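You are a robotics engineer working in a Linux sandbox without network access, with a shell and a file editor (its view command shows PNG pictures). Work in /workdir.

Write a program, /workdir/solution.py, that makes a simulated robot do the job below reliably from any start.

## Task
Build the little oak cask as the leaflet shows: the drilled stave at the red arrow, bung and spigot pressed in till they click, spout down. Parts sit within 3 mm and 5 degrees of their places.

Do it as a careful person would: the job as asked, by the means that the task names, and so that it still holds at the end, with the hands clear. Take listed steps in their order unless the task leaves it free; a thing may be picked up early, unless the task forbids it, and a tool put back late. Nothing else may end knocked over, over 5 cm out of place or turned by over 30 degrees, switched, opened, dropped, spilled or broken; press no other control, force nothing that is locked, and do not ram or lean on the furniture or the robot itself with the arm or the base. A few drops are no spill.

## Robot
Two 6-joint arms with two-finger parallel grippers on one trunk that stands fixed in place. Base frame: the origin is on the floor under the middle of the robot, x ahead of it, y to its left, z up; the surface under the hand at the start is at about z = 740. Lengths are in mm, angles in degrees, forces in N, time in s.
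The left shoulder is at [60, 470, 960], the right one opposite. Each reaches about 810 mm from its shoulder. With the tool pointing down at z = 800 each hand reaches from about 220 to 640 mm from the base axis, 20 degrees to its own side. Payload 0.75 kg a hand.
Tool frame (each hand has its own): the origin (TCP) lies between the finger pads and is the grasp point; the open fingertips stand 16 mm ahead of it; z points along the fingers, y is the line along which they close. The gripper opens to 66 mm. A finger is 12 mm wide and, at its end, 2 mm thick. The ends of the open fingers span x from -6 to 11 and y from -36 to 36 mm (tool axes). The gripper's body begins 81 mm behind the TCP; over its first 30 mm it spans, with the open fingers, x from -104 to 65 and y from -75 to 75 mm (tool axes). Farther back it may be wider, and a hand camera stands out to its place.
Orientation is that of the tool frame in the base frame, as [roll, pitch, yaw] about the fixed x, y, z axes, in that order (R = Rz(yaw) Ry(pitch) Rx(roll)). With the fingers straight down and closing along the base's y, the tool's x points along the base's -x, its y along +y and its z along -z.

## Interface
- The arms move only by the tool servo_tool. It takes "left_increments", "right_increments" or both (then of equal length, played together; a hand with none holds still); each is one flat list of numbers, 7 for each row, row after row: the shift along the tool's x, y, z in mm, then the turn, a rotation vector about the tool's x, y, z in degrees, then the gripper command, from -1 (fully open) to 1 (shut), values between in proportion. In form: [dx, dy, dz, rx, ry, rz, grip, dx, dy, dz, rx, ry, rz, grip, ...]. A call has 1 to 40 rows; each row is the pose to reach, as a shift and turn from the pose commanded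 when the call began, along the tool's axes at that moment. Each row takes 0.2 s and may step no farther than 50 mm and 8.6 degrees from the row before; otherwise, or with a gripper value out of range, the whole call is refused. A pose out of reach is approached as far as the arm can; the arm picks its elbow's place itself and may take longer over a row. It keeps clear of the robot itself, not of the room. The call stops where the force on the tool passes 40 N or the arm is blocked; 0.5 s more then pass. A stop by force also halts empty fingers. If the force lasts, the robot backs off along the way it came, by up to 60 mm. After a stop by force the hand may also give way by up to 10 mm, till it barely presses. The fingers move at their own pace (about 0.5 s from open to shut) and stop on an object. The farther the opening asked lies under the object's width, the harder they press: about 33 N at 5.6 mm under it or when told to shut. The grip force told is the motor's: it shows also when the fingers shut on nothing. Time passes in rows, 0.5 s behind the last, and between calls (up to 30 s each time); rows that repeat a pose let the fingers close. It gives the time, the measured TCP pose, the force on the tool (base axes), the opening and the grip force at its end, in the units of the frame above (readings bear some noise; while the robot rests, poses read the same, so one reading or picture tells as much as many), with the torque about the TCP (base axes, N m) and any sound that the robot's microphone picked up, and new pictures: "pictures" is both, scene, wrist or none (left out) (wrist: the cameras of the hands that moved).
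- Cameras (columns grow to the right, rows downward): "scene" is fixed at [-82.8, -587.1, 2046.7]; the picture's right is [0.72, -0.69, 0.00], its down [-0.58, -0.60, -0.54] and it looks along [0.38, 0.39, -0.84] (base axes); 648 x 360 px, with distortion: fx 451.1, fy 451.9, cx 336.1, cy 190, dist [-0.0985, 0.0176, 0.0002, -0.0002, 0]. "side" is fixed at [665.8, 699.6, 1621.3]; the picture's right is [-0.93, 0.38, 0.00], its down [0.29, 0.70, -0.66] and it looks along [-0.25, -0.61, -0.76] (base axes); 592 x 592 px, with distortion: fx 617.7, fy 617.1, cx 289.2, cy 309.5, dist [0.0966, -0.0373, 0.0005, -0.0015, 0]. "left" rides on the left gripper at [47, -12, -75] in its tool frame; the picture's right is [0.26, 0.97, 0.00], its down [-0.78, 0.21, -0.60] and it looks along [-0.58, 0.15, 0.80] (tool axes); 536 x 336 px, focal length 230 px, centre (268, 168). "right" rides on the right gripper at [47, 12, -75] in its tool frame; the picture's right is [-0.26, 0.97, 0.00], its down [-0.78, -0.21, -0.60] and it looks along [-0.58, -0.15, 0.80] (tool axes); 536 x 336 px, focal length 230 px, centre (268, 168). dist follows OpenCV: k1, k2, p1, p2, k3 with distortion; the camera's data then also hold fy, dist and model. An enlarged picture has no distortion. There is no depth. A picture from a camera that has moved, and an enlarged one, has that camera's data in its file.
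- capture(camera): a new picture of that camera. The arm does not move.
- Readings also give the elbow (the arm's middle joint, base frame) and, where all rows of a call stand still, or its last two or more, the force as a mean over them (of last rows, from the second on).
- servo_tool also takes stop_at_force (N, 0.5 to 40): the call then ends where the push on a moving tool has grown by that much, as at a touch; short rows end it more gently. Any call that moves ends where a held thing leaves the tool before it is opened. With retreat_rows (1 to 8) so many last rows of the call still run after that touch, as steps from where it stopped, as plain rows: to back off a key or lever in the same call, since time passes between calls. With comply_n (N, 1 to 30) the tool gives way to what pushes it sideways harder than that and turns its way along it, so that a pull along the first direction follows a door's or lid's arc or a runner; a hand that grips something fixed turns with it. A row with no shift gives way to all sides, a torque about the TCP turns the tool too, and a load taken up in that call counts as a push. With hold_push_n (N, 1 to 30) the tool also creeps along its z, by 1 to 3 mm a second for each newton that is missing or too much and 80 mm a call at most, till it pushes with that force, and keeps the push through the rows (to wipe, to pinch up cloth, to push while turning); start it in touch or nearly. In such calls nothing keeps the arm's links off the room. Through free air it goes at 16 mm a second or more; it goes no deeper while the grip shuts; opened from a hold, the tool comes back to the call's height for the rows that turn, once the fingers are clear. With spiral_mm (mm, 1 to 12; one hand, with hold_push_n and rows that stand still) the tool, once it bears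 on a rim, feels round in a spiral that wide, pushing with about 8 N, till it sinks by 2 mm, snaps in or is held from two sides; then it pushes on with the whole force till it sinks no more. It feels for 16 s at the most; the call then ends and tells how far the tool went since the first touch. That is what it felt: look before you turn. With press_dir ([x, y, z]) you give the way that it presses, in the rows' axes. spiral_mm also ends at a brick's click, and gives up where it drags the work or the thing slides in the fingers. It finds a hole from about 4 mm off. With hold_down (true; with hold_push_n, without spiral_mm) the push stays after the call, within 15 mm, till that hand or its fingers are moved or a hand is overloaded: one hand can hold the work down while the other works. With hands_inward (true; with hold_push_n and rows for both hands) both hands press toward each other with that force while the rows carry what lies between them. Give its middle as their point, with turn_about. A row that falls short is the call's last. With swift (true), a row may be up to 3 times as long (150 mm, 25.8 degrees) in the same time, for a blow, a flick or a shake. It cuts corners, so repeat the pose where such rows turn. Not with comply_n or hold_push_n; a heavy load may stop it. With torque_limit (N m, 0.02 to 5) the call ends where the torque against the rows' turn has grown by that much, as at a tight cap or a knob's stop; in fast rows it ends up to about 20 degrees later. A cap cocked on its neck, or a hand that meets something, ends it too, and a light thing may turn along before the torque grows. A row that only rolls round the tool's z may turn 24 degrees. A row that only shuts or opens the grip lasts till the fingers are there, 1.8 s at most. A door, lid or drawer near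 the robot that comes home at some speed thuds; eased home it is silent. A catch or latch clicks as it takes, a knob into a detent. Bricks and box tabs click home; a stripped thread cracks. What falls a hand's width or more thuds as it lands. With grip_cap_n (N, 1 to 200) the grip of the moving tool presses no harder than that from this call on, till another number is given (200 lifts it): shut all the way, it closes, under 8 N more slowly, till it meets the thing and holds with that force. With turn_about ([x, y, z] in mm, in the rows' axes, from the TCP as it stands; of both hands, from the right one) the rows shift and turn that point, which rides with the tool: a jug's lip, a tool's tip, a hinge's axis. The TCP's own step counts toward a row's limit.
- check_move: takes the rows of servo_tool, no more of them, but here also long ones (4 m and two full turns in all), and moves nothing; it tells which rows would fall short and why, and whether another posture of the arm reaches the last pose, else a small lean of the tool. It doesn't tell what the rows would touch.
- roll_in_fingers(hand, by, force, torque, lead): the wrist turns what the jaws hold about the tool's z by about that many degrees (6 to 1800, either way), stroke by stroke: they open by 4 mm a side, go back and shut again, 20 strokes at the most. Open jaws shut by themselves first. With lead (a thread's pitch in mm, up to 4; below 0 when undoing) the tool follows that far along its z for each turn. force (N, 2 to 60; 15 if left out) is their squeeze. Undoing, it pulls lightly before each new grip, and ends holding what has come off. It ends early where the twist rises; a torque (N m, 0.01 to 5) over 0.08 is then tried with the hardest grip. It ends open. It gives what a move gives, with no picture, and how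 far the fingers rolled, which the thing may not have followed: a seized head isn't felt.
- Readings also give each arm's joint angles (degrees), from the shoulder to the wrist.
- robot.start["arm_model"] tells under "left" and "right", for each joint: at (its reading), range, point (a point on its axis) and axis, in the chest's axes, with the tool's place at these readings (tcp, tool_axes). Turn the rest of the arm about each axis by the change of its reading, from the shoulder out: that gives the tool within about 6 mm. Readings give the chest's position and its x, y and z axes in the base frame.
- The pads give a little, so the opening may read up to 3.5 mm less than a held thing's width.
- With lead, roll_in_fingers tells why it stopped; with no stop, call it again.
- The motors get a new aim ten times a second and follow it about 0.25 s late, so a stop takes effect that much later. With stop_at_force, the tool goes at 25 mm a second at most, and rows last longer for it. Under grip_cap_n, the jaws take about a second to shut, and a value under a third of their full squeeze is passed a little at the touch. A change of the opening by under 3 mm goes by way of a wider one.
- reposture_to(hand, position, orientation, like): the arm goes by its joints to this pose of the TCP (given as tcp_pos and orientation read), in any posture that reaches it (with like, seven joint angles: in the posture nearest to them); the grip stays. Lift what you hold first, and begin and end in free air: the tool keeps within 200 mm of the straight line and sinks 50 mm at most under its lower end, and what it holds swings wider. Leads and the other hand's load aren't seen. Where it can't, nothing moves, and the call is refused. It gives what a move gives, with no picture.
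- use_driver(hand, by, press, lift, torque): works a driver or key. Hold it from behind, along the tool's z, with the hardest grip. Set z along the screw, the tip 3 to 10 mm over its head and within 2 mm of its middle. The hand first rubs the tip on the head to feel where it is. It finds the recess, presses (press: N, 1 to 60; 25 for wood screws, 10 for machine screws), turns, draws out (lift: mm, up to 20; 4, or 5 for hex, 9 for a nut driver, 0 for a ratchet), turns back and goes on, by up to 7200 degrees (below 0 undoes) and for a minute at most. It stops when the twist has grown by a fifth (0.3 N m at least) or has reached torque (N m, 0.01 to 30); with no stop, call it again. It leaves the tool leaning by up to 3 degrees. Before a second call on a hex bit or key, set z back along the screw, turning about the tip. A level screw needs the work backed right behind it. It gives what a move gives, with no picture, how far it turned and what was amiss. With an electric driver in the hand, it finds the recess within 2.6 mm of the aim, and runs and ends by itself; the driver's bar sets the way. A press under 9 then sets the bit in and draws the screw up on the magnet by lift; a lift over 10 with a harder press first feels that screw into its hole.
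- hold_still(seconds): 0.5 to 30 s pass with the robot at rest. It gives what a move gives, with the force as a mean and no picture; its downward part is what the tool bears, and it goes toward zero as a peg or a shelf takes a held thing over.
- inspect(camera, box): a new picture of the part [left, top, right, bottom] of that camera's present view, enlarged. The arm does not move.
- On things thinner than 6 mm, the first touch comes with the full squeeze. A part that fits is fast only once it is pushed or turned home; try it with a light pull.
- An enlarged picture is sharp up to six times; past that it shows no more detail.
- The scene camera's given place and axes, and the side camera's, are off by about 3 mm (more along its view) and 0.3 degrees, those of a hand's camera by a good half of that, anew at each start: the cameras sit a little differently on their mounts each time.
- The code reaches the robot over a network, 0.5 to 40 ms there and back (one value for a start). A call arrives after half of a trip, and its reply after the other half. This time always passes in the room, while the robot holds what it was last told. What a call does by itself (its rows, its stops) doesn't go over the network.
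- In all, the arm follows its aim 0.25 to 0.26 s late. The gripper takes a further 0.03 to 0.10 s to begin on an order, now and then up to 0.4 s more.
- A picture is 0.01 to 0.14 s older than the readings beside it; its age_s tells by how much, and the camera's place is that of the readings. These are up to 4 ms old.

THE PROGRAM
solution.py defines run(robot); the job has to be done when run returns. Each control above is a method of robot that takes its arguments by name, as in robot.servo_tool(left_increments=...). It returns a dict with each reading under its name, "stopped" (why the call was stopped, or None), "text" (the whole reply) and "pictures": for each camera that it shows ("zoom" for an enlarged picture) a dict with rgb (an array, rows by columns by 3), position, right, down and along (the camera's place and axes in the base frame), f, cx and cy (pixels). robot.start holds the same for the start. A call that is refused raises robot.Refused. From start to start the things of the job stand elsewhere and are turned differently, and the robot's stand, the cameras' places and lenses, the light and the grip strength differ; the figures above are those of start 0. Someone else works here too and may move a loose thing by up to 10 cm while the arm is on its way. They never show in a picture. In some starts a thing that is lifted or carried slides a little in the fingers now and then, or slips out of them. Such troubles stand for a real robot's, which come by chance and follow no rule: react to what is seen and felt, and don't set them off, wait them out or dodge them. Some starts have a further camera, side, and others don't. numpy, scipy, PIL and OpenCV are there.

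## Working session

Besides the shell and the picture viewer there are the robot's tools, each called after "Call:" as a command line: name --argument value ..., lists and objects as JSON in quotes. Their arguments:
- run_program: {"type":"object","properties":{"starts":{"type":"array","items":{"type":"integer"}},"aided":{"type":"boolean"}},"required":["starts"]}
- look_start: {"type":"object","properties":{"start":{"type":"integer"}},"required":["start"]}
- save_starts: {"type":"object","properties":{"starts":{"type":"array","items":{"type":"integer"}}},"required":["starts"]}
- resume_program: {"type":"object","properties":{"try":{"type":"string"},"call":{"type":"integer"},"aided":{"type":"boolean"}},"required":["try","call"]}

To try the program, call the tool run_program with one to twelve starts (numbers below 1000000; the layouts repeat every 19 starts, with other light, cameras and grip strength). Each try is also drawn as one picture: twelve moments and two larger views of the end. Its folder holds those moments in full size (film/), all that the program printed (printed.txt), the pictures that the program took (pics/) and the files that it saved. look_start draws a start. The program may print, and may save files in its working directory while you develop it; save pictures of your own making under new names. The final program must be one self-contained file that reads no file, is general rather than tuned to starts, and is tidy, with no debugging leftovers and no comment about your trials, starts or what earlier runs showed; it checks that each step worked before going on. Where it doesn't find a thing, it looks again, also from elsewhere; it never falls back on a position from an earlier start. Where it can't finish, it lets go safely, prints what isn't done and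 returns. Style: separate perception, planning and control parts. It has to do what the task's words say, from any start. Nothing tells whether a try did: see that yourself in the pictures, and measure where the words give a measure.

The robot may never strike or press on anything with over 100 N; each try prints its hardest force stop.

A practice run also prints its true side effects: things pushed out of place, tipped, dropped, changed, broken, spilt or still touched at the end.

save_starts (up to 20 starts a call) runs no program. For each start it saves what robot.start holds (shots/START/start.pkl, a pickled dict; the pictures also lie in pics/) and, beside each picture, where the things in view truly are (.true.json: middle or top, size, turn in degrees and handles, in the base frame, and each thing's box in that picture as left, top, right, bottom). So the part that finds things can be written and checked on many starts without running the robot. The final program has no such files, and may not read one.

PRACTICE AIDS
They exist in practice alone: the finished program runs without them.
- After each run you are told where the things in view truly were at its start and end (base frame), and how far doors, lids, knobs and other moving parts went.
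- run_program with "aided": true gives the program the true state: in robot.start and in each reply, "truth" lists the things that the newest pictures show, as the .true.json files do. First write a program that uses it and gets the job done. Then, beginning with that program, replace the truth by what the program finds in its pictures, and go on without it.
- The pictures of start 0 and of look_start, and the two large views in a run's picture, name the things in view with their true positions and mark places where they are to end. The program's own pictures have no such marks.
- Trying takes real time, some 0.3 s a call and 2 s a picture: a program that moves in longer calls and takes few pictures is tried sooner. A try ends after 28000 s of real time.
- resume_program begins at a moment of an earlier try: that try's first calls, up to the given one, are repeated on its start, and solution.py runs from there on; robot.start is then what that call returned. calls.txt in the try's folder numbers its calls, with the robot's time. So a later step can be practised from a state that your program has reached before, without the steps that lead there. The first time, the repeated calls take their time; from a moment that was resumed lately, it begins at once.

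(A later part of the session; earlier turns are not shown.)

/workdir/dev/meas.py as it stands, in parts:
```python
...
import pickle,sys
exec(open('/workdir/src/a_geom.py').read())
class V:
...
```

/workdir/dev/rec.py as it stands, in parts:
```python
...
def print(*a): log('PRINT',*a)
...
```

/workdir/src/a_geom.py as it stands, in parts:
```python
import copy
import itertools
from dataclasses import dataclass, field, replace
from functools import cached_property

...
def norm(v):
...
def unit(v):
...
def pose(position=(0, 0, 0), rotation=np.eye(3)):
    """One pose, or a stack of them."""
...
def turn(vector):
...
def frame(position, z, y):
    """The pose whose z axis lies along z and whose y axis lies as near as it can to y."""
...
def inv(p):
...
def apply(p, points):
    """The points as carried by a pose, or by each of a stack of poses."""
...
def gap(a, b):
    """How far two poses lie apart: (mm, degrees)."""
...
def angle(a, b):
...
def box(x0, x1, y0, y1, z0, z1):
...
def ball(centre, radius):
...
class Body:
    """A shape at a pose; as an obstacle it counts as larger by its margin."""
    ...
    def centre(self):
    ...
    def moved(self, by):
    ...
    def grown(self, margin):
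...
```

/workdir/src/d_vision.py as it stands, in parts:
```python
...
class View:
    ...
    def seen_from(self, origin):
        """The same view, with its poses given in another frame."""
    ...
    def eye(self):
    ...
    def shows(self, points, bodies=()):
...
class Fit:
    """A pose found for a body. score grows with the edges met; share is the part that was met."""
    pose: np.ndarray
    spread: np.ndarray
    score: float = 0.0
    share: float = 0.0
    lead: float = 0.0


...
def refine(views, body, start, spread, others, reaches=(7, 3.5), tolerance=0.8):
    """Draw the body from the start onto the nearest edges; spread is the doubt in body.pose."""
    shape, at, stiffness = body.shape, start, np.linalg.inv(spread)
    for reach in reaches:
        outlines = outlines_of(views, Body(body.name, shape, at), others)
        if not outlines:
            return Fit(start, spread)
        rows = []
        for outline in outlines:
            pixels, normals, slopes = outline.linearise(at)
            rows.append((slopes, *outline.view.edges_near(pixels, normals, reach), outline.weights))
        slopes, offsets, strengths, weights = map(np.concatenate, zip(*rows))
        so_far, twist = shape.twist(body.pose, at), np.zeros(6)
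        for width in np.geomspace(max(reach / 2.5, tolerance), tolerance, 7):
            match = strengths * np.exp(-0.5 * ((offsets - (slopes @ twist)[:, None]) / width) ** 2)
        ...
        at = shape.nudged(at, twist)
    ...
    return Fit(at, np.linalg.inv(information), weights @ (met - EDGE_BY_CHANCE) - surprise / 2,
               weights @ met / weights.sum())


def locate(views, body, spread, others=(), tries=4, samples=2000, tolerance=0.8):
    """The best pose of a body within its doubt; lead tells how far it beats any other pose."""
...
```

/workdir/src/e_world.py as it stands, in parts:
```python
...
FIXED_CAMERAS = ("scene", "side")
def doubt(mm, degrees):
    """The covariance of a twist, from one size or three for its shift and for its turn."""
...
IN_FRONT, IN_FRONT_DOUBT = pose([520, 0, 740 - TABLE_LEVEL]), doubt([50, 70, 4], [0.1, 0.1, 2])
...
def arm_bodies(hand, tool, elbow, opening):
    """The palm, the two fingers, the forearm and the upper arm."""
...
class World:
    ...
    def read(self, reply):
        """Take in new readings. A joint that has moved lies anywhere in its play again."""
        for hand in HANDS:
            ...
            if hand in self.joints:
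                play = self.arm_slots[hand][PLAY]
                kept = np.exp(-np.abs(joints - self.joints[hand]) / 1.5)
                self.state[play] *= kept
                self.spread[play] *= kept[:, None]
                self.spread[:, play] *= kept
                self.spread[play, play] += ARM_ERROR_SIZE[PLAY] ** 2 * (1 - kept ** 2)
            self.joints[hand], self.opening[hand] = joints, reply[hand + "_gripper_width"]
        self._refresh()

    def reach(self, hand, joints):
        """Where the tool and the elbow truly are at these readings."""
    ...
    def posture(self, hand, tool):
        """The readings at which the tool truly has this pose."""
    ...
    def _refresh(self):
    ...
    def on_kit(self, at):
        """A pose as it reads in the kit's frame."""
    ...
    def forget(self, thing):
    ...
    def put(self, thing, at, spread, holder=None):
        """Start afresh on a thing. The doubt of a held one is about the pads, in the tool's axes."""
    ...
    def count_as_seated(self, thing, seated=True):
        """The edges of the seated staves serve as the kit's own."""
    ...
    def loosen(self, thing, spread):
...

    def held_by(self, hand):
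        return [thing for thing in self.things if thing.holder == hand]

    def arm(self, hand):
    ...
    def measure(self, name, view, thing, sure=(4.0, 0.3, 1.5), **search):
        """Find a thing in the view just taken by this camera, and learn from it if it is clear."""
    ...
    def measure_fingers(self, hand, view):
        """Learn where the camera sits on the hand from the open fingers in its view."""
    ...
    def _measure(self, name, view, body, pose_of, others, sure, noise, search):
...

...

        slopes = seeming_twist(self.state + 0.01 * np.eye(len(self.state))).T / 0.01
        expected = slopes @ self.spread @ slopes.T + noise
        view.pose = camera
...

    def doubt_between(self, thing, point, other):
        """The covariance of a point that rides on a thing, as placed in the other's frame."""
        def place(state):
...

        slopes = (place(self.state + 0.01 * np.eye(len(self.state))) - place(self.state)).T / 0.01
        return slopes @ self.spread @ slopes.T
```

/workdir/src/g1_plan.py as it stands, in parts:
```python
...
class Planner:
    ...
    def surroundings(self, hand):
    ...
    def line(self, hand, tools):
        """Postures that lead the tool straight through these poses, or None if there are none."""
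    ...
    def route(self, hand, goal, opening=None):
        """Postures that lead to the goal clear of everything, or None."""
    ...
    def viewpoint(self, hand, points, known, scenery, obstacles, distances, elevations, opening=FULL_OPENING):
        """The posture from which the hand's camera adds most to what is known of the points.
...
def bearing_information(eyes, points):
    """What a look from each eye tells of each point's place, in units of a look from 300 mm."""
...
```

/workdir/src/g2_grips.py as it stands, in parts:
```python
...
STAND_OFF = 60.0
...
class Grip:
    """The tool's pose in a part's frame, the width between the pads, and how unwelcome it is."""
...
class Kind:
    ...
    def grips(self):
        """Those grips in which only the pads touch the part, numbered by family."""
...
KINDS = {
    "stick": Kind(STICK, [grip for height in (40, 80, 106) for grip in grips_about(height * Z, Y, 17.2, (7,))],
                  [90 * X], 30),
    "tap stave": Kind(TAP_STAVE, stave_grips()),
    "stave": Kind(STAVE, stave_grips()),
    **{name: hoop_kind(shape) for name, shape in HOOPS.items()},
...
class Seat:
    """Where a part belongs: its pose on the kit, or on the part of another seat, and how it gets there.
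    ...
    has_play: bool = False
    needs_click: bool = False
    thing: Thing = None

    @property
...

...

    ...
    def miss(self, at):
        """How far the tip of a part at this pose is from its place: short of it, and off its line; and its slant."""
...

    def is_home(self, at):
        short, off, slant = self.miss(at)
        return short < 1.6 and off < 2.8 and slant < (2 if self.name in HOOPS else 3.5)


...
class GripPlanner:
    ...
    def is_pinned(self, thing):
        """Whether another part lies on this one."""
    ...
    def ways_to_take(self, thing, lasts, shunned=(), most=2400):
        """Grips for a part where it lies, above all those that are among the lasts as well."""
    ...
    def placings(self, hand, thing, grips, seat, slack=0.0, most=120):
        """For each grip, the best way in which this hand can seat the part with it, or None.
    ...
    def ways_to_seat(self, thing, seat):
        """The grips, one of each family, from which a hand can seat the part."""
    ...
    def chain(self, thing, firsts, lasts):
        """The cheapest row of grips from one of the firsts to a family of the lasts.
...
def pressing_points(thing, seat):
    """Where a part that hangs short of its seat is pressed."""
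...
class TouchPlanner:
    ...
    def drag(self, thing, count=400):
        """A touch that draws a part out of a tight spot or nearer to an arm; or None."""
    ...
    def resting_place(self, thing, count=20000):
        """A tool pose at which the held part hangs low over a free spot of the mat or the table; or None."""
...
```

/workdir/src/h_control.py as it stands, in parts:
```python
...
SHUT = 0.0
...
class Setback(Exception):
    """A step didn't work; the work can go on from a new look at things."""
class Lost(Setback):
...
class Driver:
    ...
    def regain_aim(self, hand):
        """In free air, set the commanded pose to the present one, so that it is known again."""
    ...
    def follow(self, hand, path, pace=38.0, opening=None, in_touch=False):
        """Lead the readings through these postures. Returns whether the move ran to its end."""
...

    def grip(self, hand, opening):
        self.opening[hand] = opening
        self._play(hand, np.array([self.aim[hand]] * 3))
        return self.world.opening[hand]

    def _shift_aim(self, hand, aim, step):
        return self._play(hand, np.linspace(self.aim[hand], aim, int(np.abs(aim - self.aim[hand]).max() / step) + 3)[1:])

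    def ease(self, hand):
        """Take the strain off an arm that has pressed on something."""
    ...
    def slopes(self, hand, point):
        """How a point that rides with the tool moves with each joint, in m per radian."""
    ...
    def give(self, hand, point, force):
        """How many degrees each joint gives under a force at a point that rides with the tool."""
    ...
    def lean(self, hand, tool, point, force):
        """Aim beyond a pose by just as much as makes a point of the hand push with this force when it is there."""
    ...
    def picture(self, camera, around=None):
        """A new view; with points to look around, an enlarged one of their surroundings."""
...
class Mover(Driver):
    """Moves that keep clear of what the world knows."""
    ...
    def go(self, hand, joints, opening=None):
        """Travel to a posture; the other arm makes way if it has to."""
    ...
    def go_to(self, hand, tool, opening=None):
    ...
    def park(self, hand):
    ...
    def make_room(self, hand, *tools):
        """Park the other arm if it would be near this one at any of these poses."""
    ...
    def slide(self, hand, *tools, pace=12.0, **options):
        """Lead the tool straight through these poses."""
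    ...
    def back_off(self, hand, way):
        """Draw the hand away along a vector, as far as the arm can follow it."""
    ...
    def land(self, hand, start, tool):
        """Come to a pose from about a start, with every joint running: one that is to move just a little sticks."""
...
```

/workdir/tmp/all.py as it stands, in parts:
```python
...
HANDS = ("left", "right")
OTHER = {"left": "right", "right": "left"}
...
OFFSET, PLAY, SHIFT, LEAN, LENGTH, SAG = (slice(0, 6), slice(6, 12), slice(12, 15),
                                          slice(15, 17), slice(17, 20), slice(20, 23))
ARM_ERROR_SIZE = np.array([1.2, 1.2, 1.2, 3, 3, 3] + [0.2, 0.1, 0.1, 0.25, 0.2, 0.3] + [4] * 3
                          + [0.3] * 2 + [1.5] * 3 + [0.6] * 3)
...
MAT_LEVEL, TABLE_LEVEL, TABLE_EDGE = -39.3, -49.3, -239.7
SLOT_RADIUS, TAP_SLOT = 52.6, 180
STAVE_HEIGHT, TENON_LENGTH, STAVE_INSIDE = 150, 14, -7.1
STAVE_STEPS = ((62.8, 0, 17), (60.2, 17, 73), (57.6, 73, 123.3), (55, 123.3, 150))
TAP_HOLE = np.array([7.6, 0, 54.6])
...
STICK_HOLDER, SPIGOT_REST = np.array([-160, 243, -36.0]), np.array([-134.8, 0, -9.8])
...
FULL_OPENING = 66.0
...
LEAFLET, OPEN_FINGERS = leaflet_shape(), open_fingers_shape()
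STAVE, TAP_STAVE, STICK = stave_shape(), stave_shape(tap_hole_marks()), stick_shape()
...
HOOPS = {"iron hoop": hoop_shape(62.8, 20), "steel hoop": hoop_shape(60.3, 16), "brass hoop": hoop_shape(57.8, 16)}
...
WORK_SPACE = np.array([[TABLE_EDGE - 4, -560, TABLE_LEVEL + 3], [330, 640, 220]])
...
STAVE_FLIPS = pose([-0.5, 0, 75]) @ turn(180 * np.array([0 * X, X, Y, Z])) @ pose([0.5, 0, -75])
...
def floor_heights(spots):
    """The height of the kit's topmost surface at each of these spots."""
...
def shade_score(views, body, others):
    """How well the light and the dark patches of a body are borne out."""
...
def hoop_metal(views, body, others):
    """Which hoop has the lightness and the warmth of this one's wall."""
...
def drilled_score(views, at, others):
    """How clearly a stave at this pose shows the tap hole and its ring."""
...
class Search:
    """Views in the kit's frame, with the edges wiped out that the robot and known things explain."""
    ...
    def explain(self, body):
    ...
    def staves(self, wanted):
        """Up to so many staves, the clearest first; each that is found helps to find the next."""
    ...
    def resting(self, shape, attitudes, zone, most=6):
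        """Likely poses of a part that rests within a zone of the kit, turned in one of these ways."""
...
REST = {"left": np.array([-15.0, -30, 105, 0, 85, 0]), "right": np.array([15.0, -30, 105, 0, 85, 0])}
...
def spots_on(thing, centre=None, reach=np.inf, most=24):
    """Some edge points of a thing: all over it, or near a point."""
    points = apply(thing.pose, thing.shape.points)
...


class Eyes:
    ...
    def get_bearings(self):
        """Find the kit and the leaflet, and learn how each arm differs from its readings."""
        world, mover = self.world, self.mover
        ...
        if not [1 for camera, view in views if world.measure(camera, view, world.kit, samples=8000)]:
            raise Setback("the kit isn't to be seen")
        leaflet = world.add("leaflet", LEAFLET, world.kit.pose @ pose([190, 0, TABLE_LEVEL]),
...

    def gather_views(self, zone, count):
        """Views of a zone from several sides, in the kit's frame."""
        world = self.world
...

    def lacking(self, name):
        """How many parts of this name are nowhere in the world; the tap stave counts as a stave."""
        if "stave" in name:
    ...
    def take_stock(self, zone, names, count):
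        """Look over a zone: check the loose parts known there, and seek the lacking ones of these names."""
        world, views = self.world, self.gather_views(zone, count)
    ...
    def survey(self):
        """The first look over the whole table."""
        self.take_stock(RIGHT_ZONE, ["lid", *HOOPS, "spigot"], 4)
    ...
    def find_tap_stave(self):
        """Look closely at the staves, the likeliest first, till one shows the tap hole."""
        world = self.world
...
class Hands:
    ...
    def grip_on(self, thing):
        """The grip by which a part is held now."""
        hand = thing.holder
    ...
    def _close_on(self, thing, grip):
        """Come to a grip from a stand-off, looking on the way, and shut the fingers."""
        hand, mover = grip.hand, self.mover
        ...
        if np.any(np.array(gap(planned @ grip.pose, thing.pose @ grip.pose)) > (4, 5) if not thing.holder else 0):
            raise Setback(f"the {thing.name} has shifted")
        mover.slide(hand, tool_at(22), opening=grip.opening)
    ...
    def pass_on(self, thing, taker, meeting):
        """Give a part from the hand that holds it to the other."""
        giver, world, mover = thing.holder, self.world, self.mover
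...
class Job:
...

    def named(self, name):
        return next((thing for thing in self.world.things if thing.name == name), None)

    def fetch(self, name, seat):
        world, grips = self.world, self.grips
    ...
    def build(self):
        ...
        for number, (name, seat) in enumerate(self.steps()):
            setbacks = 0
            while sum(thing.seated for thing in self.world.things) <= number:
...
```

```bash
cd /workdir && python - <<'E'
import re
def sub(f,a,b,n=1):
    s=open(f).read();assert s.count(a)>=1,(f,a);open(f,'w').write(s.replace(a,b) if n==0 else s.replace(a,b,n))
sub('src/a_geom.py','import itertools\n','import itertools\nfrom collections import Counter\n')
# play
sub('src/e_world.py','''        """Take in new readings. A joint that has moved lies anywhere in its play again."""''','''        """Take in new readings."""''')
sub('src/e_world.py','''                play = self.arm_slots[hand][PLAY]
                kept = np.exp(-np.abs(joints - self.joints[hand]) / 1.5)
                self.state[play] *= kept
                self.spread[play] *= kept[:, None]
                self.spread[:, play] *= kept
                self.spread[play, play] += ARM_ERROR_SIZE[PLAY] ** 2 * (1 - kept ** 2)
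            self.joints[hand], self.opening[hand] = joints, reply[hand + "_gripper_width"]
        self._refresh()
''','''                self.jog(hand, np.exp(-np.abs(joints - self.joints[hand]) / 1.5))
            self.joints[hand], self.opening[hand] = joints, reply[hand + "_gripper_width"]
        self._refresh()

    def jog(self, hand, kept=np.full(6, 0.5)):
        """After a move or a touch, only a share is kept of what was known of the joints' play."""
        play = self.arm_slots[hand][PLAY]
        self.state[play] *= kept
        self.spread[play] *= kept[:, None]
        self.spread[:, play] *= kept
        self.spread[play, play] += ARM_ERROR_SIZE[PLAY] ** 2 * (1 - kept ** 2)
        self._refresh()
''')
sub('src/e_world.py','''    def doubt_between(self, thing, point, other):
        """The covariance of a point that rides on a thing, as placed in the other's frame."""''','''    def doubt_between(self, thing, point, other):
        """How far a point that rides on a thing may be off against the other, in its least known direction."""''')
sub('src/e_world.py','''        return slopes @ self.spread @ slopes.T''' ,'''        return np.sqrt(np.linalg.eigvalsh(slopes @ self.spread @ slopes.T)[-1])''') if False else None
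s=open('src/e_world.py').read().rstrip('\n');assert s.endswith('return slopes @ self.spread @ slopes.T')
open('src/e_world.py','w').write(s[:-len('slopes @ self.spread @ slopes.T')]+'np.sqrt(np.linalg.eigvalsh(slopes @ self.spread @ slopes.T)[-1])\n')
sub('src/d_vision.py','''    """A pose found for a body. score grows with the edges met; share is the part that was met."""
    pose: np.ndarray
    spread: np.ndarray
    score: float = 0.0
    share: float = 0.0
''','''    """A pose found for a body. score grows with the edges met; share is the part met of those in sight."""
    pose: np.ndarray
    spread: np.ndarray
    score: float = 0.0
    share: float = 0.0
    in_sight: float = 0.0
''')
sub('src/d_vision.py','weights @ met / weights.sum())','weights @ met / weights.sum(), weights.sum())')
sub('src/g2_grips.py','''    def is_home(self, at):
        short, off, slant = self.miss(at)
        return short < 1.6 and off < 2.8 and slant < (2 if self.name in HOOPS else 3.5)''','''    def is_home(self, at, leeway=0.0):
        short, off, slant = self.miss(at)
        return short < 1.6 + leeway and off < 2.8 and slant < (2 + leeway if self.name in HOOPS else 3.5)''')
sub('src/g2_grips.py','''    needs_click: bool = False
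''','''    needs_click: bool = False
    has_clicked: bool = False
''')
E
cat > src/i_eyes.py <<'E'


# ======================================================================================
# Looking: choosing pictures, and keeping the world up to date with them.
# ======================================================================================

# Zones of the table, as their corners in the kit's frame.
LEFT_ZONE, RIGHT_ZONE = np.array([[-235, 70], [235, 530]]), np.array([[-215, -440], [150, -80]])
HOLDER_ZONE, MIDDLE_ZONE = np.array([[-240, 110], [-100, 250]]), np.array([[-240, -140], [190, 140]])
WIDE_ZONES = (MIDDLE_ZONE, np.array([[-240, 0], [280, 600]]), np.array([[-240, -560], [280, 0]]))
USUAL_ZONES = {"stave": LEFT_ZONE, "tap stave": LEFT_ZONE, "stick": HOLDER_ZONE, "bung": HOLDER_ZONE,
               "spigot": MIDDLE_ZONE, "lid": RIGHT_ZONE, **dict.fromkeys(HOOPS, RIGHT_ZONE)}
HOMES = {"stick": pose(STICK_HOLDER), "bung": pose([-160, 187.1, -17.8]), "spigot": pose(SPIGOT_REST)}
LEAST_SCORES = {"stick": 20, "bung": 12, "spigot": 15, "lid": 40, **dict.fromkeys(HOOPS, 40)}
# The least score, share and lead of a fit that is believed.
AS_EXPECTED, CLEARLY, BEYOND_DOUBT = (2.0, 0.45, 0.0), (8.0, 0.45, 1.5), (12.0, 0.5, 2.0)
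# How far from a part, and how steeply from above, a hand's camera looks at it.
CLOSE_UP = (170, 280), (10, 85)


def within(zone, point):
    return ((point[:2] > zone[0]) & (point[:2] < zone[1])).all()


def spots_on(thing, centre=None, reach=60, most=24):
    """Some edge points of a thing: all over it, or near a point."""
    points = apply(thing.pose, thing.shape.points)
    if centre is not None:
        away = norm(points - centre)
        points = points[away < max(reach, away.min() + 15)]
    return points[::len(points) // most + 1]


def hand_near(point):
    return "left" if point[1] > 0 else "right"


def first_finds(studies, count):
    """The first so many views that showed a thing, allowing for two that didn't."""
    return list(itertools.islice(filter(None, itertools.islice(studies, count + 2)), count))


class Eyes:
    def __init__(self, mover):
        self.mover, self.planner, self.world = mover, mover.planner, mover.world
        self.fixed = [name for name in FIXED_CAMERAS if name in self.world.mounts]

    def look(self, camera, things=(), around=None, **search):
        """Take a picture and measure the kit and these things. Returns the view and all that was found."""
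        view = self.mover.picture(camera, around)
        found = [self.world.kit] if self.world.measure(camera, view, self.world.kit) else []
        return view, found + [thing for thing in things if self.world.measure(camera, view, thing, **search)]

    def look_closely(self, camera, things, spots, **search):
        """The same with an enlarged picture of the spots; no picture is taken if the camera can't show them."""
        outlook = self.mover.outlook(camera)
        shown = spots[outlook.shows(spots, self.world.things)]
        if len(shown) < 3 or (camera in HANDS and norm(shown - outlook.eye).min() > 400):
            return None, []
        return self.look(camera, things, np.vstack([shown, ball(shown.mean(0), 55)]), **search)

    def find_near(self, camera, view, thing, leeway):
        """Seek a thing in a view, farther from its supposed place than its doubt allows."""
        self.world.loosen(thing, leeway)
        fit = self.world.measure(camera, view, thing, BEYOND_DOUBT, samples=5000)
        if not fit:
            self.world.loosen(thing, -leeway)
        return fit

    def _move_to_see(self, hand, spots, known, distances, elevations, avoid):
        world, planner = self.world, self.planner
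        opening = world.opening[hand] if world.held_by(hand) else FULL_OPENING
        scenery = [thing for thing in world.things if thing.holder != hand] + world.arm(OTHER[hand])
        for _ in range(4):
            found = planner.viewpoint(hand, spots, known, scenery, planner.surroundings(hand) + list(avoid),
                                      distances, elevations, opening)
            if found and found[1] > 0 and planner.route(hand, found[0], opening) is not None:
                self.mover.go(hand, found[0], None if world.held_by(hand) else opening)
                return True
        return False

    def tour(self, hand, spots, distances, elevations, avoid=()):
        """Bring a hand's camera to one viewpoint after another, each adding most to what is known of the spots."""
        known = np.tile(0.1 * np.eye(3), (len(spots), 1, 1))
        while self._move_to_see(hand, spots, known, distances, elevations, avoid):
            outlook = self.mover.outlook(hand)
            known += bearing_information(outlook.eye, spots) * outlook.shows(spots, self.world.things)[:, None, None]
            yield

    def studies(self, thing, hand, spots, hosts=(), avoid=()):
        """Measure a thing from ever new viewpoints; yields each view in the kit's frame, or None if it isn't found."""
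        leeway = doubt(4, 5)
        for _ in self.tour(hand, spots, *CLOSE_UP, avoid):
            whole, found = self.look(hand, [thing], sure=CLEARLY)
            if thing not in found and self.find_near(hand, whole, thing, leeway):
                found.append(thing)
            close, also = self.look_closely(hand, [*hosts, thing], spots, sure=AS_EXPECTED if thing in found else CLEARLY)
            if thing in found + also:
                yield (close or whole).seen_from(self.world.kit.pose)
            else:
                leeway = doubt(8, 12)
                yield None

    def watch(self, thing, seat, spots, hosts=()):
        """Measure a held part in one camera after another, till its tip's place is well known.

        Returns whether any camera found it.
        """
        seen = False
        for camera in (OTHER[thing.holder], *reversed(self.fixed), thing.holder):
            seen |= thing in self.look_closely(camera, [*hosts, thing], spots)[1]
            if seen and self.world.doubt_between(thing, seat.tip, seat.host) < 0.4:
                break
        return seen

    def find_in_hand(self, thing):
        """Measure how a part sits in the hand. Returns whether it was found."""
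        if thing in self.look(thing.holder, [thing], sure=CLEARLY, samples=5000)[1]:
            return True
        return bool(first_finds(self.studies(thing, OTHER[thing.holder], spots_on(thing)), 1))

    def others_on_kit(self, thing):
        back = inv(self.world.kit.pose)
        return [other.moved(back) for other in self.world.things if other is not thing]

    def check_ends(self, thing, views):
        """Turn a stave over or end for end if the views, in the kit's frame, show it so. Returns whether they do."""
        world, others, fits = self.world, self.others_on_kit(thing), []
        for at in world.on_kit(thing.pose) @ STAVE_FLIPS:
            fit = locate(views, Body("", STAVE, at), doubt(3, 3), others, 2, 400)
            fits.append(replace(fit, score=fit.score + shade_score(views, Body("", STAVE, fit.pose), others)))
        best = max(fits, key=lambda fit: fit.score)
        if best.score < 1.05 * fits[0].score + 4:
            return False
        world.put(thing, world.kit.pose @ best.pose, doubt(2, 2), thing.holder)
        return True

    def _views_at_hand(self, spots, cameras):
        looks = [self.look_closely(camera, (), spots) for camera in cameras]
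        return [view.seen_from(self.world.kit.pose) for view, found in looks if found]

    def _views_around(self, spots, count):
        return [view for hand in HANDS for _ in itertools.islice(self.tour(hand, spots, (200, 300), (10, 70)), count)
                for view in self._views_at_hand(spots, [hand])]

    def _fit_in_seat(self, seat, views):
        """The best pose, in the kit's frame, for a part that is in its seat or caught on its way there."""
        others, shape = self.others_on_kit(seat.thing), seat.thing.shape
        spread = doubt([1.5, 1.5, 3], [3, 3, 1]) if seat.has_play else doubt(2, 2)
        fits = [locate(views, Body("", shape, self.world.on_kit(seat.at(height))), spread, others, 2, 600)
                for height in seat.perches]
        return max(fits, key=lambda fit: fit.score)

    def examine(self, seat):
        """Measure the part that has been let go at a seat; with more views unless it is plainly home."""
        thing, world = seat.thing, self.world
        spots = np.vstack([spots_on(Body("", thing.shape, seat.at(height))) for height in (0, seat.perches[-1])])
        views = self._views_at_hand(spots, (*HANDS, *self.fixed))
        fit = self._fit_in_seat(seat, views)
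        if len(views) < 2 or fit.share < 0.5 or not seat.is_home(world.kit.pose @ fit.pose):
            fit = self._fit_in_seat(seat, views + self._views_around(spots, 1))
        if fit.share < 0.35:
            raise Lost(thing)
        world.put(thing, world.kit.pose @ fit.pose, fit.spread + doubt(0.3, 0.3))

    def review(self, seats):
        """Those of the filled seats whose parts now seem to be out of place."""
        spots = np.vstack([spots_on(seat.thing, most=8) for seat in seats])
        views = self._views_around(spots, 2) + self._views_at_hand(spots, self.fixed)
        fits = [self._fit_in_seat(seat, views) for seat in seats]
        return [seat for seat, fit in zip(seats, fits)
                if fit.in_sight > 40 and (fit.share < 0.35 or not seat.is_home(self.world.kit.pose @ fit.pose, 0.8))]


class Scout:
    """Finds the kit and the parts whose places aren't known."""

    def __init__(self, eyes):
        self.eyes, self.mover, self.planner, self.world = eyes, eyes.mover, eyes.planner, eyes.world
        self.searches = Counter()

    def get_bearings(self):
        """Find the kit and the leaflet, and learn how each arm differs from its readings."""
        world, mover = self.world, self.mover
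        for hand in HANDS:
            world.measure_fingers(hand, mover.picture(hand))
            mover.regain_aim(hand)
            mover.follow(hand, REST[hand])
        table = apply(IN_FRONT, box(-240, 330, -450, 450, TABLE_LEVEL, 10))
        views = [(camera, mover.picture(camera, table)) for camera in self.eyes.fixed]
        if not [1 for camera, view in views if world.measure(camera, view, world.kit, samples=8000)]:
            raise Setback("the kit isn't to be seen")
        if not world.named("leaflet"):
            leaflet = world.add("leaflet", LEAFLET, world.kit.pose @ pose([190, 0, TABLE_LEVEL]),
                                doubt([20, 35, 2], [0.3, 1.5, 9]))
            world.measure(*views[0], leaflet)
        base = spots_on(world.kit, world.kit.pose[:3, 3], 120)
        for hand in HANDS:
            found = 0
            for _ in itertools.islice(self.eyes.tour(hand, base, (270, 360), (45, 85)), 5):
                view = mover.picture(hand)
                world.measure_fingers(hand, view)
                found += bool(world.measure(hand, view, world.kit, (30, 0.4, 5), samples=5000))
                if found == 2:
                    break
            mover.park(hand)
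        return True

    def _gather_views(self, zone, count):
        """Views of a zone from several sides, in the kit's frame."""
        world, eyes = self.world, self.eyes
        hand = hand_near(apply(world.kit.pose, np.r_[zone.mean(0), 0]))
        self.mover.park(OTHER[hand])
        spots = np.stack(np.meshgrid(*np.linspace(*zone, 9).T), -1).reshape(-1, 2)
        spots = apply(world.kit.pose, np.c_[spots, floor_heights(spots) + 30])
        around, views = spots if np.ptp(zone, axis=0).max() < 200 else None, []
        for _ in itertools.islice(eyes.tour(hand, spots, (240, 380), (50, 88)), count + 2):
            view, found = eyes.look(hand, around=around)
            views += [view.seen_from(world.kit.pose)] if found else []
            if len(views) == count:
                break
        self.mover.park(hand)
        return views + [eyes.look(camera, around=spots)[0].seen_from(world.kit.pose) for camera in eyes.fixed]

    def lacking(self, name):
        """How many parts of this name are nowhere in the world; the tap stave counts as a stave."""
        if "stave" in name:
            return 10 - len(self.world.named("stave") + self.world.named("tap stave"))
        return 1 - len(self.world.named(name))

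    def _check_known(self, zone, views):
        """Correct or forget the loose parts in a zone. Returns all that is known, in the kit's frame."""
        world = self.world
        bodies = {thing: thing.moved(inv(world.kit.pose)) for thing in world.things}
        for thing, body in list(bodies.items()):
            if thing.name in KINDS and not thing.seated and within(zone, body.centre):
                fit = refine(views, body, body.pose, doubt(2, 2), [other for other in bodies.values() if other is not body])
                if fit.share >= 0.42:
                    body.pose = fit.pose
                    world.put(thing, world.kit.pose @ fit.pose, fit.spread + doubt(1, 1))
                elif fit.in_sight > 20:
                    world.forget(thing)
                    del bodies[thing]
        return bodies.values()

    def take_stock(self, zone, names, count):
        """Look over a zone: check the loose parts known there, and seek the lacking ones of these names."""
        world, views = self.world, self._gather_views(zone, count)
        search = Search(views, self._check_known(zone, views))

        def add(name, fit):
            thing = world.add(name, KINDS[name].shape, world.kit.pose @ fit.pose, fit.spread + doubt(1, 1))
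            if name == "stave":
                thing.drilled = drilled_score(views, fit.pose, search.known)
            else:
                search.explain(Body(name, thing.shape, fit.pose))

        for name in [name for name in HOMES if name in names and self.lacking(name)]:
            fit = search.fit(KINDS[name].shape, HOMES[name])
            if fit.score > LEAST_SCORES[name] and fit.share > 0.5:
                add(name, fit)
        if any("stave" in name for name in names) and self.lacking("stave"):
            for fit in search.staves(self.lacking("stave")):
                add("stave", fit)
        for name in [name for name in names if name in LEAST_SCORES and self.lacking(name)]:
            shape = KINDS[name].shape
            fits = [search.fit(shape, at) for at in search.resting(shape, KINDS[name].rests, zone)]
            if name in HOOPS:
                fits = [fit for fit in fits if hoop_metal(views, Body(name, shape, fit.pose), search.known) == name]
            best = max(fits, key=lambda fit: fit.score, default=None)
            if best and best.score > LEAST_SCORES[name]:
                add(name, best)

    def survey(self):
        """The first look over the whole table."""
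        self.take_stock(RIGHT_ZONE, ["lid", *HOOPS, "spigot"], 4)
        self.take_stock(LEFT_ZONE, ["stick", "stave"], 8)
        self.planner.unseen_height = 12
        self.take_stock(HOLDER_ZONE, ["stick", "bung"], 3)
        return True

    def seek(self, name):
        """Look for a part where it usually is; when asked again, in one wider zone after another."""
        zones = (USUAL_ZONES[name], *WIDE_ZONES)
        self.searches[name] += 1
        self.take_stock(zones[(self.searches[name] - 1) % len(zones)], [name], 6)

    def seek_around(self, thing):
        """Give up what was known of a part, and look for it around its last place."""
        place = apply(inv(self.world.kit.pose), thing.centre)[:2]
        self.world.forget(thing)
        self.take_stock(np.clip(place + [[-150], [150]], *WORK_SPACE[:, :2]), [thing.name], 5)

    def find_tap_stave(self):
        """Look closely at the staves, the likeliest first, till one shows the tap hole."""
        eyes = self.eyes
        for thing in sorted(self.world.named("stave"), key=lambda thing: -thing.drilled):
            views = first_finds(eyes.studies(thing, hand_near(thing.centre), spots_on(thing, apply(thing.pose, TAP_HOLE))), 2)
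            eyes.check_ends(thing, views)
            thing.drilled = drilled_score(views, self.world.on_kit(thing.pose), [thing.moved(inv(self.world.kit.pose)),
                                                                                 *eyes.others_on_kit(thing)])
            if thing.drilled > 5:
                thing.name, thing.shape = "tap stave", TAP_STAVE
                return
E
python - <<'E'
def sub(f,a,b,n=1):
    s=open(f).read();assert s.count(a)>=1,(f,a);open(f,'w').write(s.replace(a,b,n))
sub('/workdir/src/e_world.py','''    def held_by(self, hand):''','''    def named(self, name):
        return [thing for thing in self.things if thing.name == name]

    def held_by(self, hand):''')
E
cat > src/j_skills.py <<'E'


# ======================================================================================
# Control: taking a part up, passing it on, seating it, pressing on it and laying it down.
# ======================================================================================

IN_A_NEW_GRIP = doubt([2.5, 1.2, 2.5], 4.5)
AFTER_A_CARRY = doubt([1.2, 0.4, 1.2], [1, 2, 1])
AFTER_A_TOUCH = doubt([0.3, 0.15, 0.3], [0.3, 0.6, 0.3])
SEATING_FORCES, CLICKING_FORCES = (5, 9, 13), (8, 14, 20, 26, 32)
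MOST_FORCE = 28
MOST_PECKS = 24


class Hands:
    def __init__(self, eyes):
        self.eyes, self.mover, self.world = eyes, eyes.mover, eyes.world

    def grip_on(self, thing):
        """The grip by which a part is held now."""
        hand = thing.holder
        return Grip(inv(thing.pose) @ self.world.tool(hand), self.world.opening[hand] + 1.5, hand=hand)

    def _close_on(self, thing, grip):
        """Come to a grip from a stand-off, looking on the way, and shut the fingers."""
        hand, world, mover = grip.hand, self.world, self.mover

        def tool_at(distance):
            tool = thing.pose @ grip.pose
            return pose(distance * (-tool[:3, 2] if grip.way_out is None else grip.way_out)) @ tool

        if not thing.holder:
            mover.make_room(hand, tool_at(STAND_OFF), tool_at(0))
        mover.go_to(hand, tool_at(STAND_OFF), FULL_OPENING)
        planned = tool_at(0)
        world.loosen(thing, doubt(1.5, 1.5))
        if thing not in self.eyes.look(hand, [thing], sure=AS_EXPECTED)[1]:
            raise Lost(thing) if thing.holder else Setback(f"the {thing.name} isn't to be seen")
        if not thing.holder and np.any(np.array(gap(planned, tool_at(0))) > (5, 6)):
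            raise Setback(f"the {thing.name} has shifted")
        mover.slide(hand, tool_at(22), opening=grip.opening)
        self.eyes.look(hand, [thing])
        if gap(tool_at(22), world.tool(hand))[0] > 2.5:
            mover.land(hand, tool_at(40), tool_at(22))
        mover.slide(hand, tool_at(0), pace=8, in_touch=True)
        width = mover.grip(hand, SHUT)
        if not min(grip.width - 5, 5) < width < max(grip.width + 5, 42 * (grip.family < 0)):
            self._let_go_of(grip, tool_at(STAND_OFF))
            raise Lost(thing, "wasn't gripped as planned")

    def _let_go_of(self, grip, stand_off):
        self.mover.ease(grip.hand)
        self.mover.grip(grip.hand, max(grip.opening, self.world.opening[grip.hand] + 6))
        self.mover.back_off(grip.hand, (stand_off - self.world.tool(grip.hand))[:3, 3])

    def take(self, thing, grip):
        hand, world = grip.hand, self.world
        self._close_on(thing, grip)
        start = world.tool(hand)
        askew = np.abs(grip.pose[:3, 1]).max() < 0.999 and grip.family < 0
        world.put(thing, thing.pose, IN_A_NEW_GRIP + askew * doubt(2, 8), hand)
        self.mover.back_off(hand, 30 * Z)
        if (world.tool(hand) - start)[2, 3] < 16:
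            self.mover.slide(hand, start, pace=6, in_touch=True)
            world.put(thing, thing.pose, doubt(3, 3))
            self._let_go_of(grip, pose(STAND_OFF * grip.way_out) @ start)
            raise Lost(thing, "doesn't come up")
        if not self.eyes.find_in_hand(thing):
            raise Lost(thing)

    def pass_on(self, thing, taker, meeting):
        """Give a part from the hand that holds it to the other."""
        giver, world, mover = thing.holder, self.world, self.mover
        tool = meeting @ inv(thing.pose) @ world.tool(giver)
        mover.make_room(giver, tool)
        mover.go_to(giver, tool)
        world.loosen(thing, AFTER_A_CARRY)
        if thing not in self.eyes.look(giver, [thing], sure=AS_EXPECTED)[1] and not self.eyes.find_in_hand(thing):
            raise Lost(thing)
        self._close_on(thing, replace(taker, opening=min(taker.width + 18, FULL_OPENING)))
        world.put(thing, thing.pose, IN_A_NEW_GRIP, taker.hand)
        mover.grip(giver, world.opening[giver] + 16)
        mover.back_off(giver, -STAND_OFF * world.tool(giver)[:3, 2])
        if thing in self.eyes.look(giver, [thing], sure=CLEARLY)[1]:
            self.eyes.look(taker.hand, [thing])
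        elif not self.eyes.find_in_hand(thing):
            raise Lost(thing)

    def lay_down(self, thing, tool):
        """Lower a held part till the tool has this pose, and let it go."""
        hand, world, mover = thing.holder, self.world, self.mover
        mover.make_room(hand, tool)
        mover.go_to(hand, pose(50 * Z) @ tool)
        mover.slide(hand, tool, pace=6, in_touch=True)
        mover.grip(hand, world.opening[hand] + 14)
        world.put(thing, thing.pose, doubt(4, 6))
        mover.back_off(hand, STAND_OFF * unit(Z / 2 - tool[:3, 2]))

    def push(self, thing, touch, way, forces):
        """Press on a part with shut fingertips, harder and harder, and move them on. Returns whether it clicked."""
        hand, world, mover = touch.hand, self.world, self.mover

        def tool_at(distance, back=0.0):
            return pose(-distance * way) @ thing.pose @ touch.pose @ pose(-back * Z)

        mover.make_room(hand, tool_at(14, STAND_OFF), tool_at(0))
        mover.go_to(hand, tool_at(14, STAND_OFF), FULL_OPENING)
        self.eyes.look(hand, [] if thing.seated else [thing])
        mover.grip(hand, SHUT)
        mover.slide(hand, tool_at(14))
        self.eyes.look(hand)
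        mover.land(hand, tool_at(14), tool_at(3))
        point, shift, clicks = apply(thing.pose, touch.point), thing.pose[:3, :3] @ touch.shift, mover.clicks
        mover.lean(hand, tool_at(0), point, forces[0] * way)
        sideways = 3 * unit(shift - way * (shift @ way)) * (angle(shift, way) > 45) * (norm(shift) > 0)
        for force in forces:
            if mover.clicks > clicks or mover.force(hand) > MOST_FORCE or not mover.lean(
                    hand, pose(shift) @ tool_at(0), point, force * way + sideways):
                break
        mover.ease(hand)
        mover.back_off(hand, -14 * way)
        mover.back_off(hand, -STAND_OFF * world.tool(hand)[:3, 2])
        world.put(thing, pose(0.7 * shift) @ thing.pose, doubt(1 + norm(shift) / 5, 1 + norm(shift) / 4))
        return mover.clicks > clicks


class Insertion:
    """Brings a held part into its seat: by sight up to the mouth, and from there by touch."""

    def __init__(self, eyes, thing, seat, placing):
        self.eyes, self.mover, self.world, self.random = eyes, eyes.mover, eyes.world, eyes.planner.random
        self.thing, self.seat, self.placing, self.hand = thing, seat, placing, thing.holder
        self.hosts = [seat.host] if seat.on else []
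        self.studies = iter(())

    def run(self):
        self.line_up()
        self.enter()
        self.drive_home()
        self.let_go()

    def tool_at(self, height, aside=0.0):
        return self.seat.at(height, aside) @ self.placing.spin @ inv(self.thing.pose) @ self.world.tool(self.hand)

    @property
    def tip(self):
        return apply(self.thing.pose, self.seat.tip)

    @property
    def spots(self):
        return np.vstack([spots_on(self.thing, self.tip), spots_on(self.thing, most=6)])

    def watch(self):
        if not self.eyes.watch(self.thing, self.seat, self.spots, self.hosts):
            self.world.loosen(self.thing, AFTER_A_CARRY)
            return self.eyes.watch(self.thing, self.seat, self.spots, self.hosts)
        return True

    def height(self):
        """How far the part is short of its seat; a wide part, at its hindmost side."""
        short, _, slant = self.seat.miss(self.thing.pose)
        return short + self.seat.has_play * 50 * np.sin(np.radians(slant))

    def height_after_touch(self):
        self.world.jog(self.hand)
        self.world.loosen(self.thing, AFTER_A_TOUCH)
        self.watch()
        return self.height()

    def line_up(self):
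        """Hold the part before its seat, and measure it there with the other hand's camera."""
        thing, seat, hand, world = self.thing, self.seat, self.hand, self.world
        start, end = self.tool_at(seat.engage + 20, 1), self.tool_at(self.placing.short)
        later = (self.tool_at(seat.engage + 13), end, pose(STAND_OFF * self.placing.way_out) @ end)
        self.mover.make_room(hand, start, *later)
        self.mover.go_to(hand, start)
        world.loosen(thing, AFTER_A_CARRY)
        avoid = [body.grown(ARM_MARGIN / 2) for tool in later
                 for body in arm_bodies(hand, *world.reach(hand, world.posture(hand, tool)), self.placing.opening)]
        at_mouth = apply(seat.at(seat.engage + 4) @ self.placing.spin @ inv(thing.pose), spots_on(thing, self.tip, 25, 8))
        self.studies = self.eyes.studies(thing, OTHER[hand], np.vstack([self.spots, at_mouth]), self.hosts, avoid)
        views = first_finds(self.studies, 2)
        if not views and not self.watch():
            raise Lost(thing)
        if "stave" in thing.name and views and self.eyes.check_ends(thing, views):
            raise Setback(f"the {thing.name} is the other way round")
        if np.any(np.array(gap(start, self.tool_at(seat.engage + 20, 1))) > (9, 6)):
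            raise Setback(f"the {thing.name} has slid in the fingers")

    def stray(self, attempt):
        """Where to aim beside the hole: against the way that a blocked tip skids, and more at random each time."""
        inward = self.seat.inward
        skid = self.mover.give(self.hand, self.tip, -inward) @ self.mover.slopes(self.hand, self.tip)
        skid = (skid - inward * (skid @ inward)) / abs(skid @ inward)
        dither = np.cross(inward, self.random.normal(size=3)) * min(0.12 * attempt, 1.1)
        return 0 * X if self.seat.has_play and attempt < 6 else dither - skid / max(norm(skid), 0.7)

    def hover(self, stray):
        """Come to rest just before the mouth, near enough to its line."""
        engage = self.seat.engage
        for _ in range(4):
            self.mover.land(self.hand, self.tool_at(engage + 13, 0.15), pose(stray) @ self.tool_at(engage + 3.5))
            if not self.watch():
                raise Lost(self.thing)
            if self.seat.miss(pose(-stray) @ self.thing.pose)[1] < 2:
                return

    def enter(self):
        """Peck at the hole till the part is in; one that has play must be centred as well."""
        seat, hand, mover = self.seat, self.hand, self.mover
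        bottom = self.placing.short or -1.5
        depth = bottom if seat.has_play else max(seat.engage - 6, bottom)
        inside = seat.engage - min(3, (seat.engage - depth) / 3)
        for attempt in range(MOST_PECKS):
            stray = self.stray(attempt)
            self.hover(stray)
            mover.slide(hand, pose(stray) @ self.tool_at(depth), pace=3, in_touch=True)
            if seat.miss(self.thing.pose)[0] < seat.engage - 1:
                if not seat.has_play:
                    mover.lean(hand, self.tool_at(depth), self.tip, 3 * seat.inward)
                is_in = self.height_after_touch() < inside
                if is_in and (not seat.has_play or seat.miss(self.thing.pose)[1] < 1 + attempt / 10):
                    return
            mover.slide(hand, self.tool_at(seat.engage + 6), pace=6, in_touch=True)
            self.world.loosen(self.thing, AFTER_A_TOUCH)
            if attempt % 4 == 3:
                next(self.studies, None)
        mover.slide(hand, self.tool_at(seat.engage + 20, 1))
        raise Setback(f"the {self.thing.name} doesn't go in")

    def drive_home(self):
        seat, mover, short = self.seat, self.mover, self.placing.short
        clicks = mover.clicks
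        for force in CLICKING_FORCES if seat.needs_click else SEATING_FORCES:
            is_done = mover.clicks > clicks if seat.needs_click else seat.has_play or self.height() < short + 1.5
            if is_done or mover.force(self.hand) > MOST_FORCE:
                break
            if not mover.lean(self.hand, self.tool_at(short), self.tip, force * seat.inward * (short == 0 or force > 5)):
                break
            self.height_after_touch()
        seat.has_clicked = mover.clicks > clicks

    def let_go(self):
        hand, world, mover = self.hand, self.world, self.mover
        if not self.seat.has_play:
            mover.ease(hand)
        mover.grip(hand, self.placing.opening)
        world.put(self.thing, self.seat.at(0) @ self.placing.spin, doubt(2, 2))
        self.seat.thing = self.thing
        mover.back_off(hand, STAND_OFF * self.placing.way_out)
E
cat > src/k_job.py <<'E'


# ======================================================================================
# The job, in the leaflet's order.
# ======================================================================================

STAVE_ORDER = (TAP_SLOT, 0, 36, -36, 72, -72, 108, -108, 144, -144)
MOST_MOVES, MOST_SETBACKS = 40, 12


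def cask_seats(kit):
    """The seats of the parts that stand in the base, and of those that go on after them."""
    top = pose(BASE_TOP * Z)
    standing = [Seat("stick", kit, top @ pose(-15 * Z), -Z, 0 * Z, 15)]
    standing += [Seat("tap stave" if slot == TAP_SLOT else "stave", kit, top @ turn(slot * Z) @ pose(SLOT_RADIUS * X),
                      -Z, -TENON_LENGTH * Z, TENON_LENGTH, (0, 4, 7), (0, 5, 10), 14 * X * (k > 1))
                 for k, slot in enumerate(STAVE_ORDER)]
    later = []
    for name, (_, _, ledge) in zip(HOOPS, STAVE_STEPS):
        drop = STAVE_HEIGHT - ledge
        later.append(Seat(name, kit, top @ pose(ledge * Z), -Z, 0 * Z, drop, tuple(drop - np.array([14, 11, 8, 6, 4.5])),
                          tuple(np.linspace(0, drop, round(drop / 7) + 1)), has_play=True))
    lid = Seat("lid", kit, top @ pose(STAVE_HEIGHT * Z), -Z, -8 * Z, 8, has_play=True)
    bung = Seat("bung", kit, pose(23 * Z), -Z, -15 * Z, 15, perches=(0, 5, 10), on=lid, needs_click=True)
    spigot = Seat("spigot", kit, standing[1].goal @ pose(TAP_HOLE) @ turn(180 * Z), X, 13 * X, 13,
                  perches=(0, 4, 8), needs_click=True)
    return standing, [*later, lid, bung, spigot]


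class Job:
    def __init__(self, robot):
        self.robot, self.world = robot, World(robot.start)
        self.planner = Planner(self.world)
        self.grips = GripPlanner(self.planner)
        self.touches = TouchPlanner(self.grips)
        self.mover = Mover(robot, self.planner)
        self.eyes = Eyes(self.mover)
        self.scout, self.hands = Scout(self.eyes), Hands(self.eyes)
        self.stages = cask_seats(self.world.kit)
        self.seats = [seat for stage in self.stages for seat in stage]
        self.tally, self.shunned = Counter(), []

    def last_grips(self, thing, seat):
        """The grips that can seat a part; after setbacks their costs are stirred, so that others get their turn."""
        stir = 0.4 * min(self.tally["setbacks"], 5)
        return [replace(grip, cost=grip.cost + stir * self.planner.random.random())
                for grip in self.grips.ways_to_seat(thing, seat)]

    def choose(self, loose, lasts, most):
        """The part to take next: the highest free one, unless it is awkward to grip. None if none can be."""
        rated = {}
        for pinned, thing in sorted(((self.grips.is_pinned(thing), thing) for thing in loose),
                                    key=lambda entry: (entry[0], -entry[1].centre[2])):
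            ways = self.grips.ways_to_take(thing, lasts, self.shunned, most)
            if ways:
                rated[thing] = min(grip.cost for grip in ways) + 3 * pinned
                if rated[thing] < 1.3:
                    break
        return min(rated, key=rated.get, default=None)

    def loose_parts(self, name):
        """The loose parts of a name; those that aren't known are looked for first."""
        def known():
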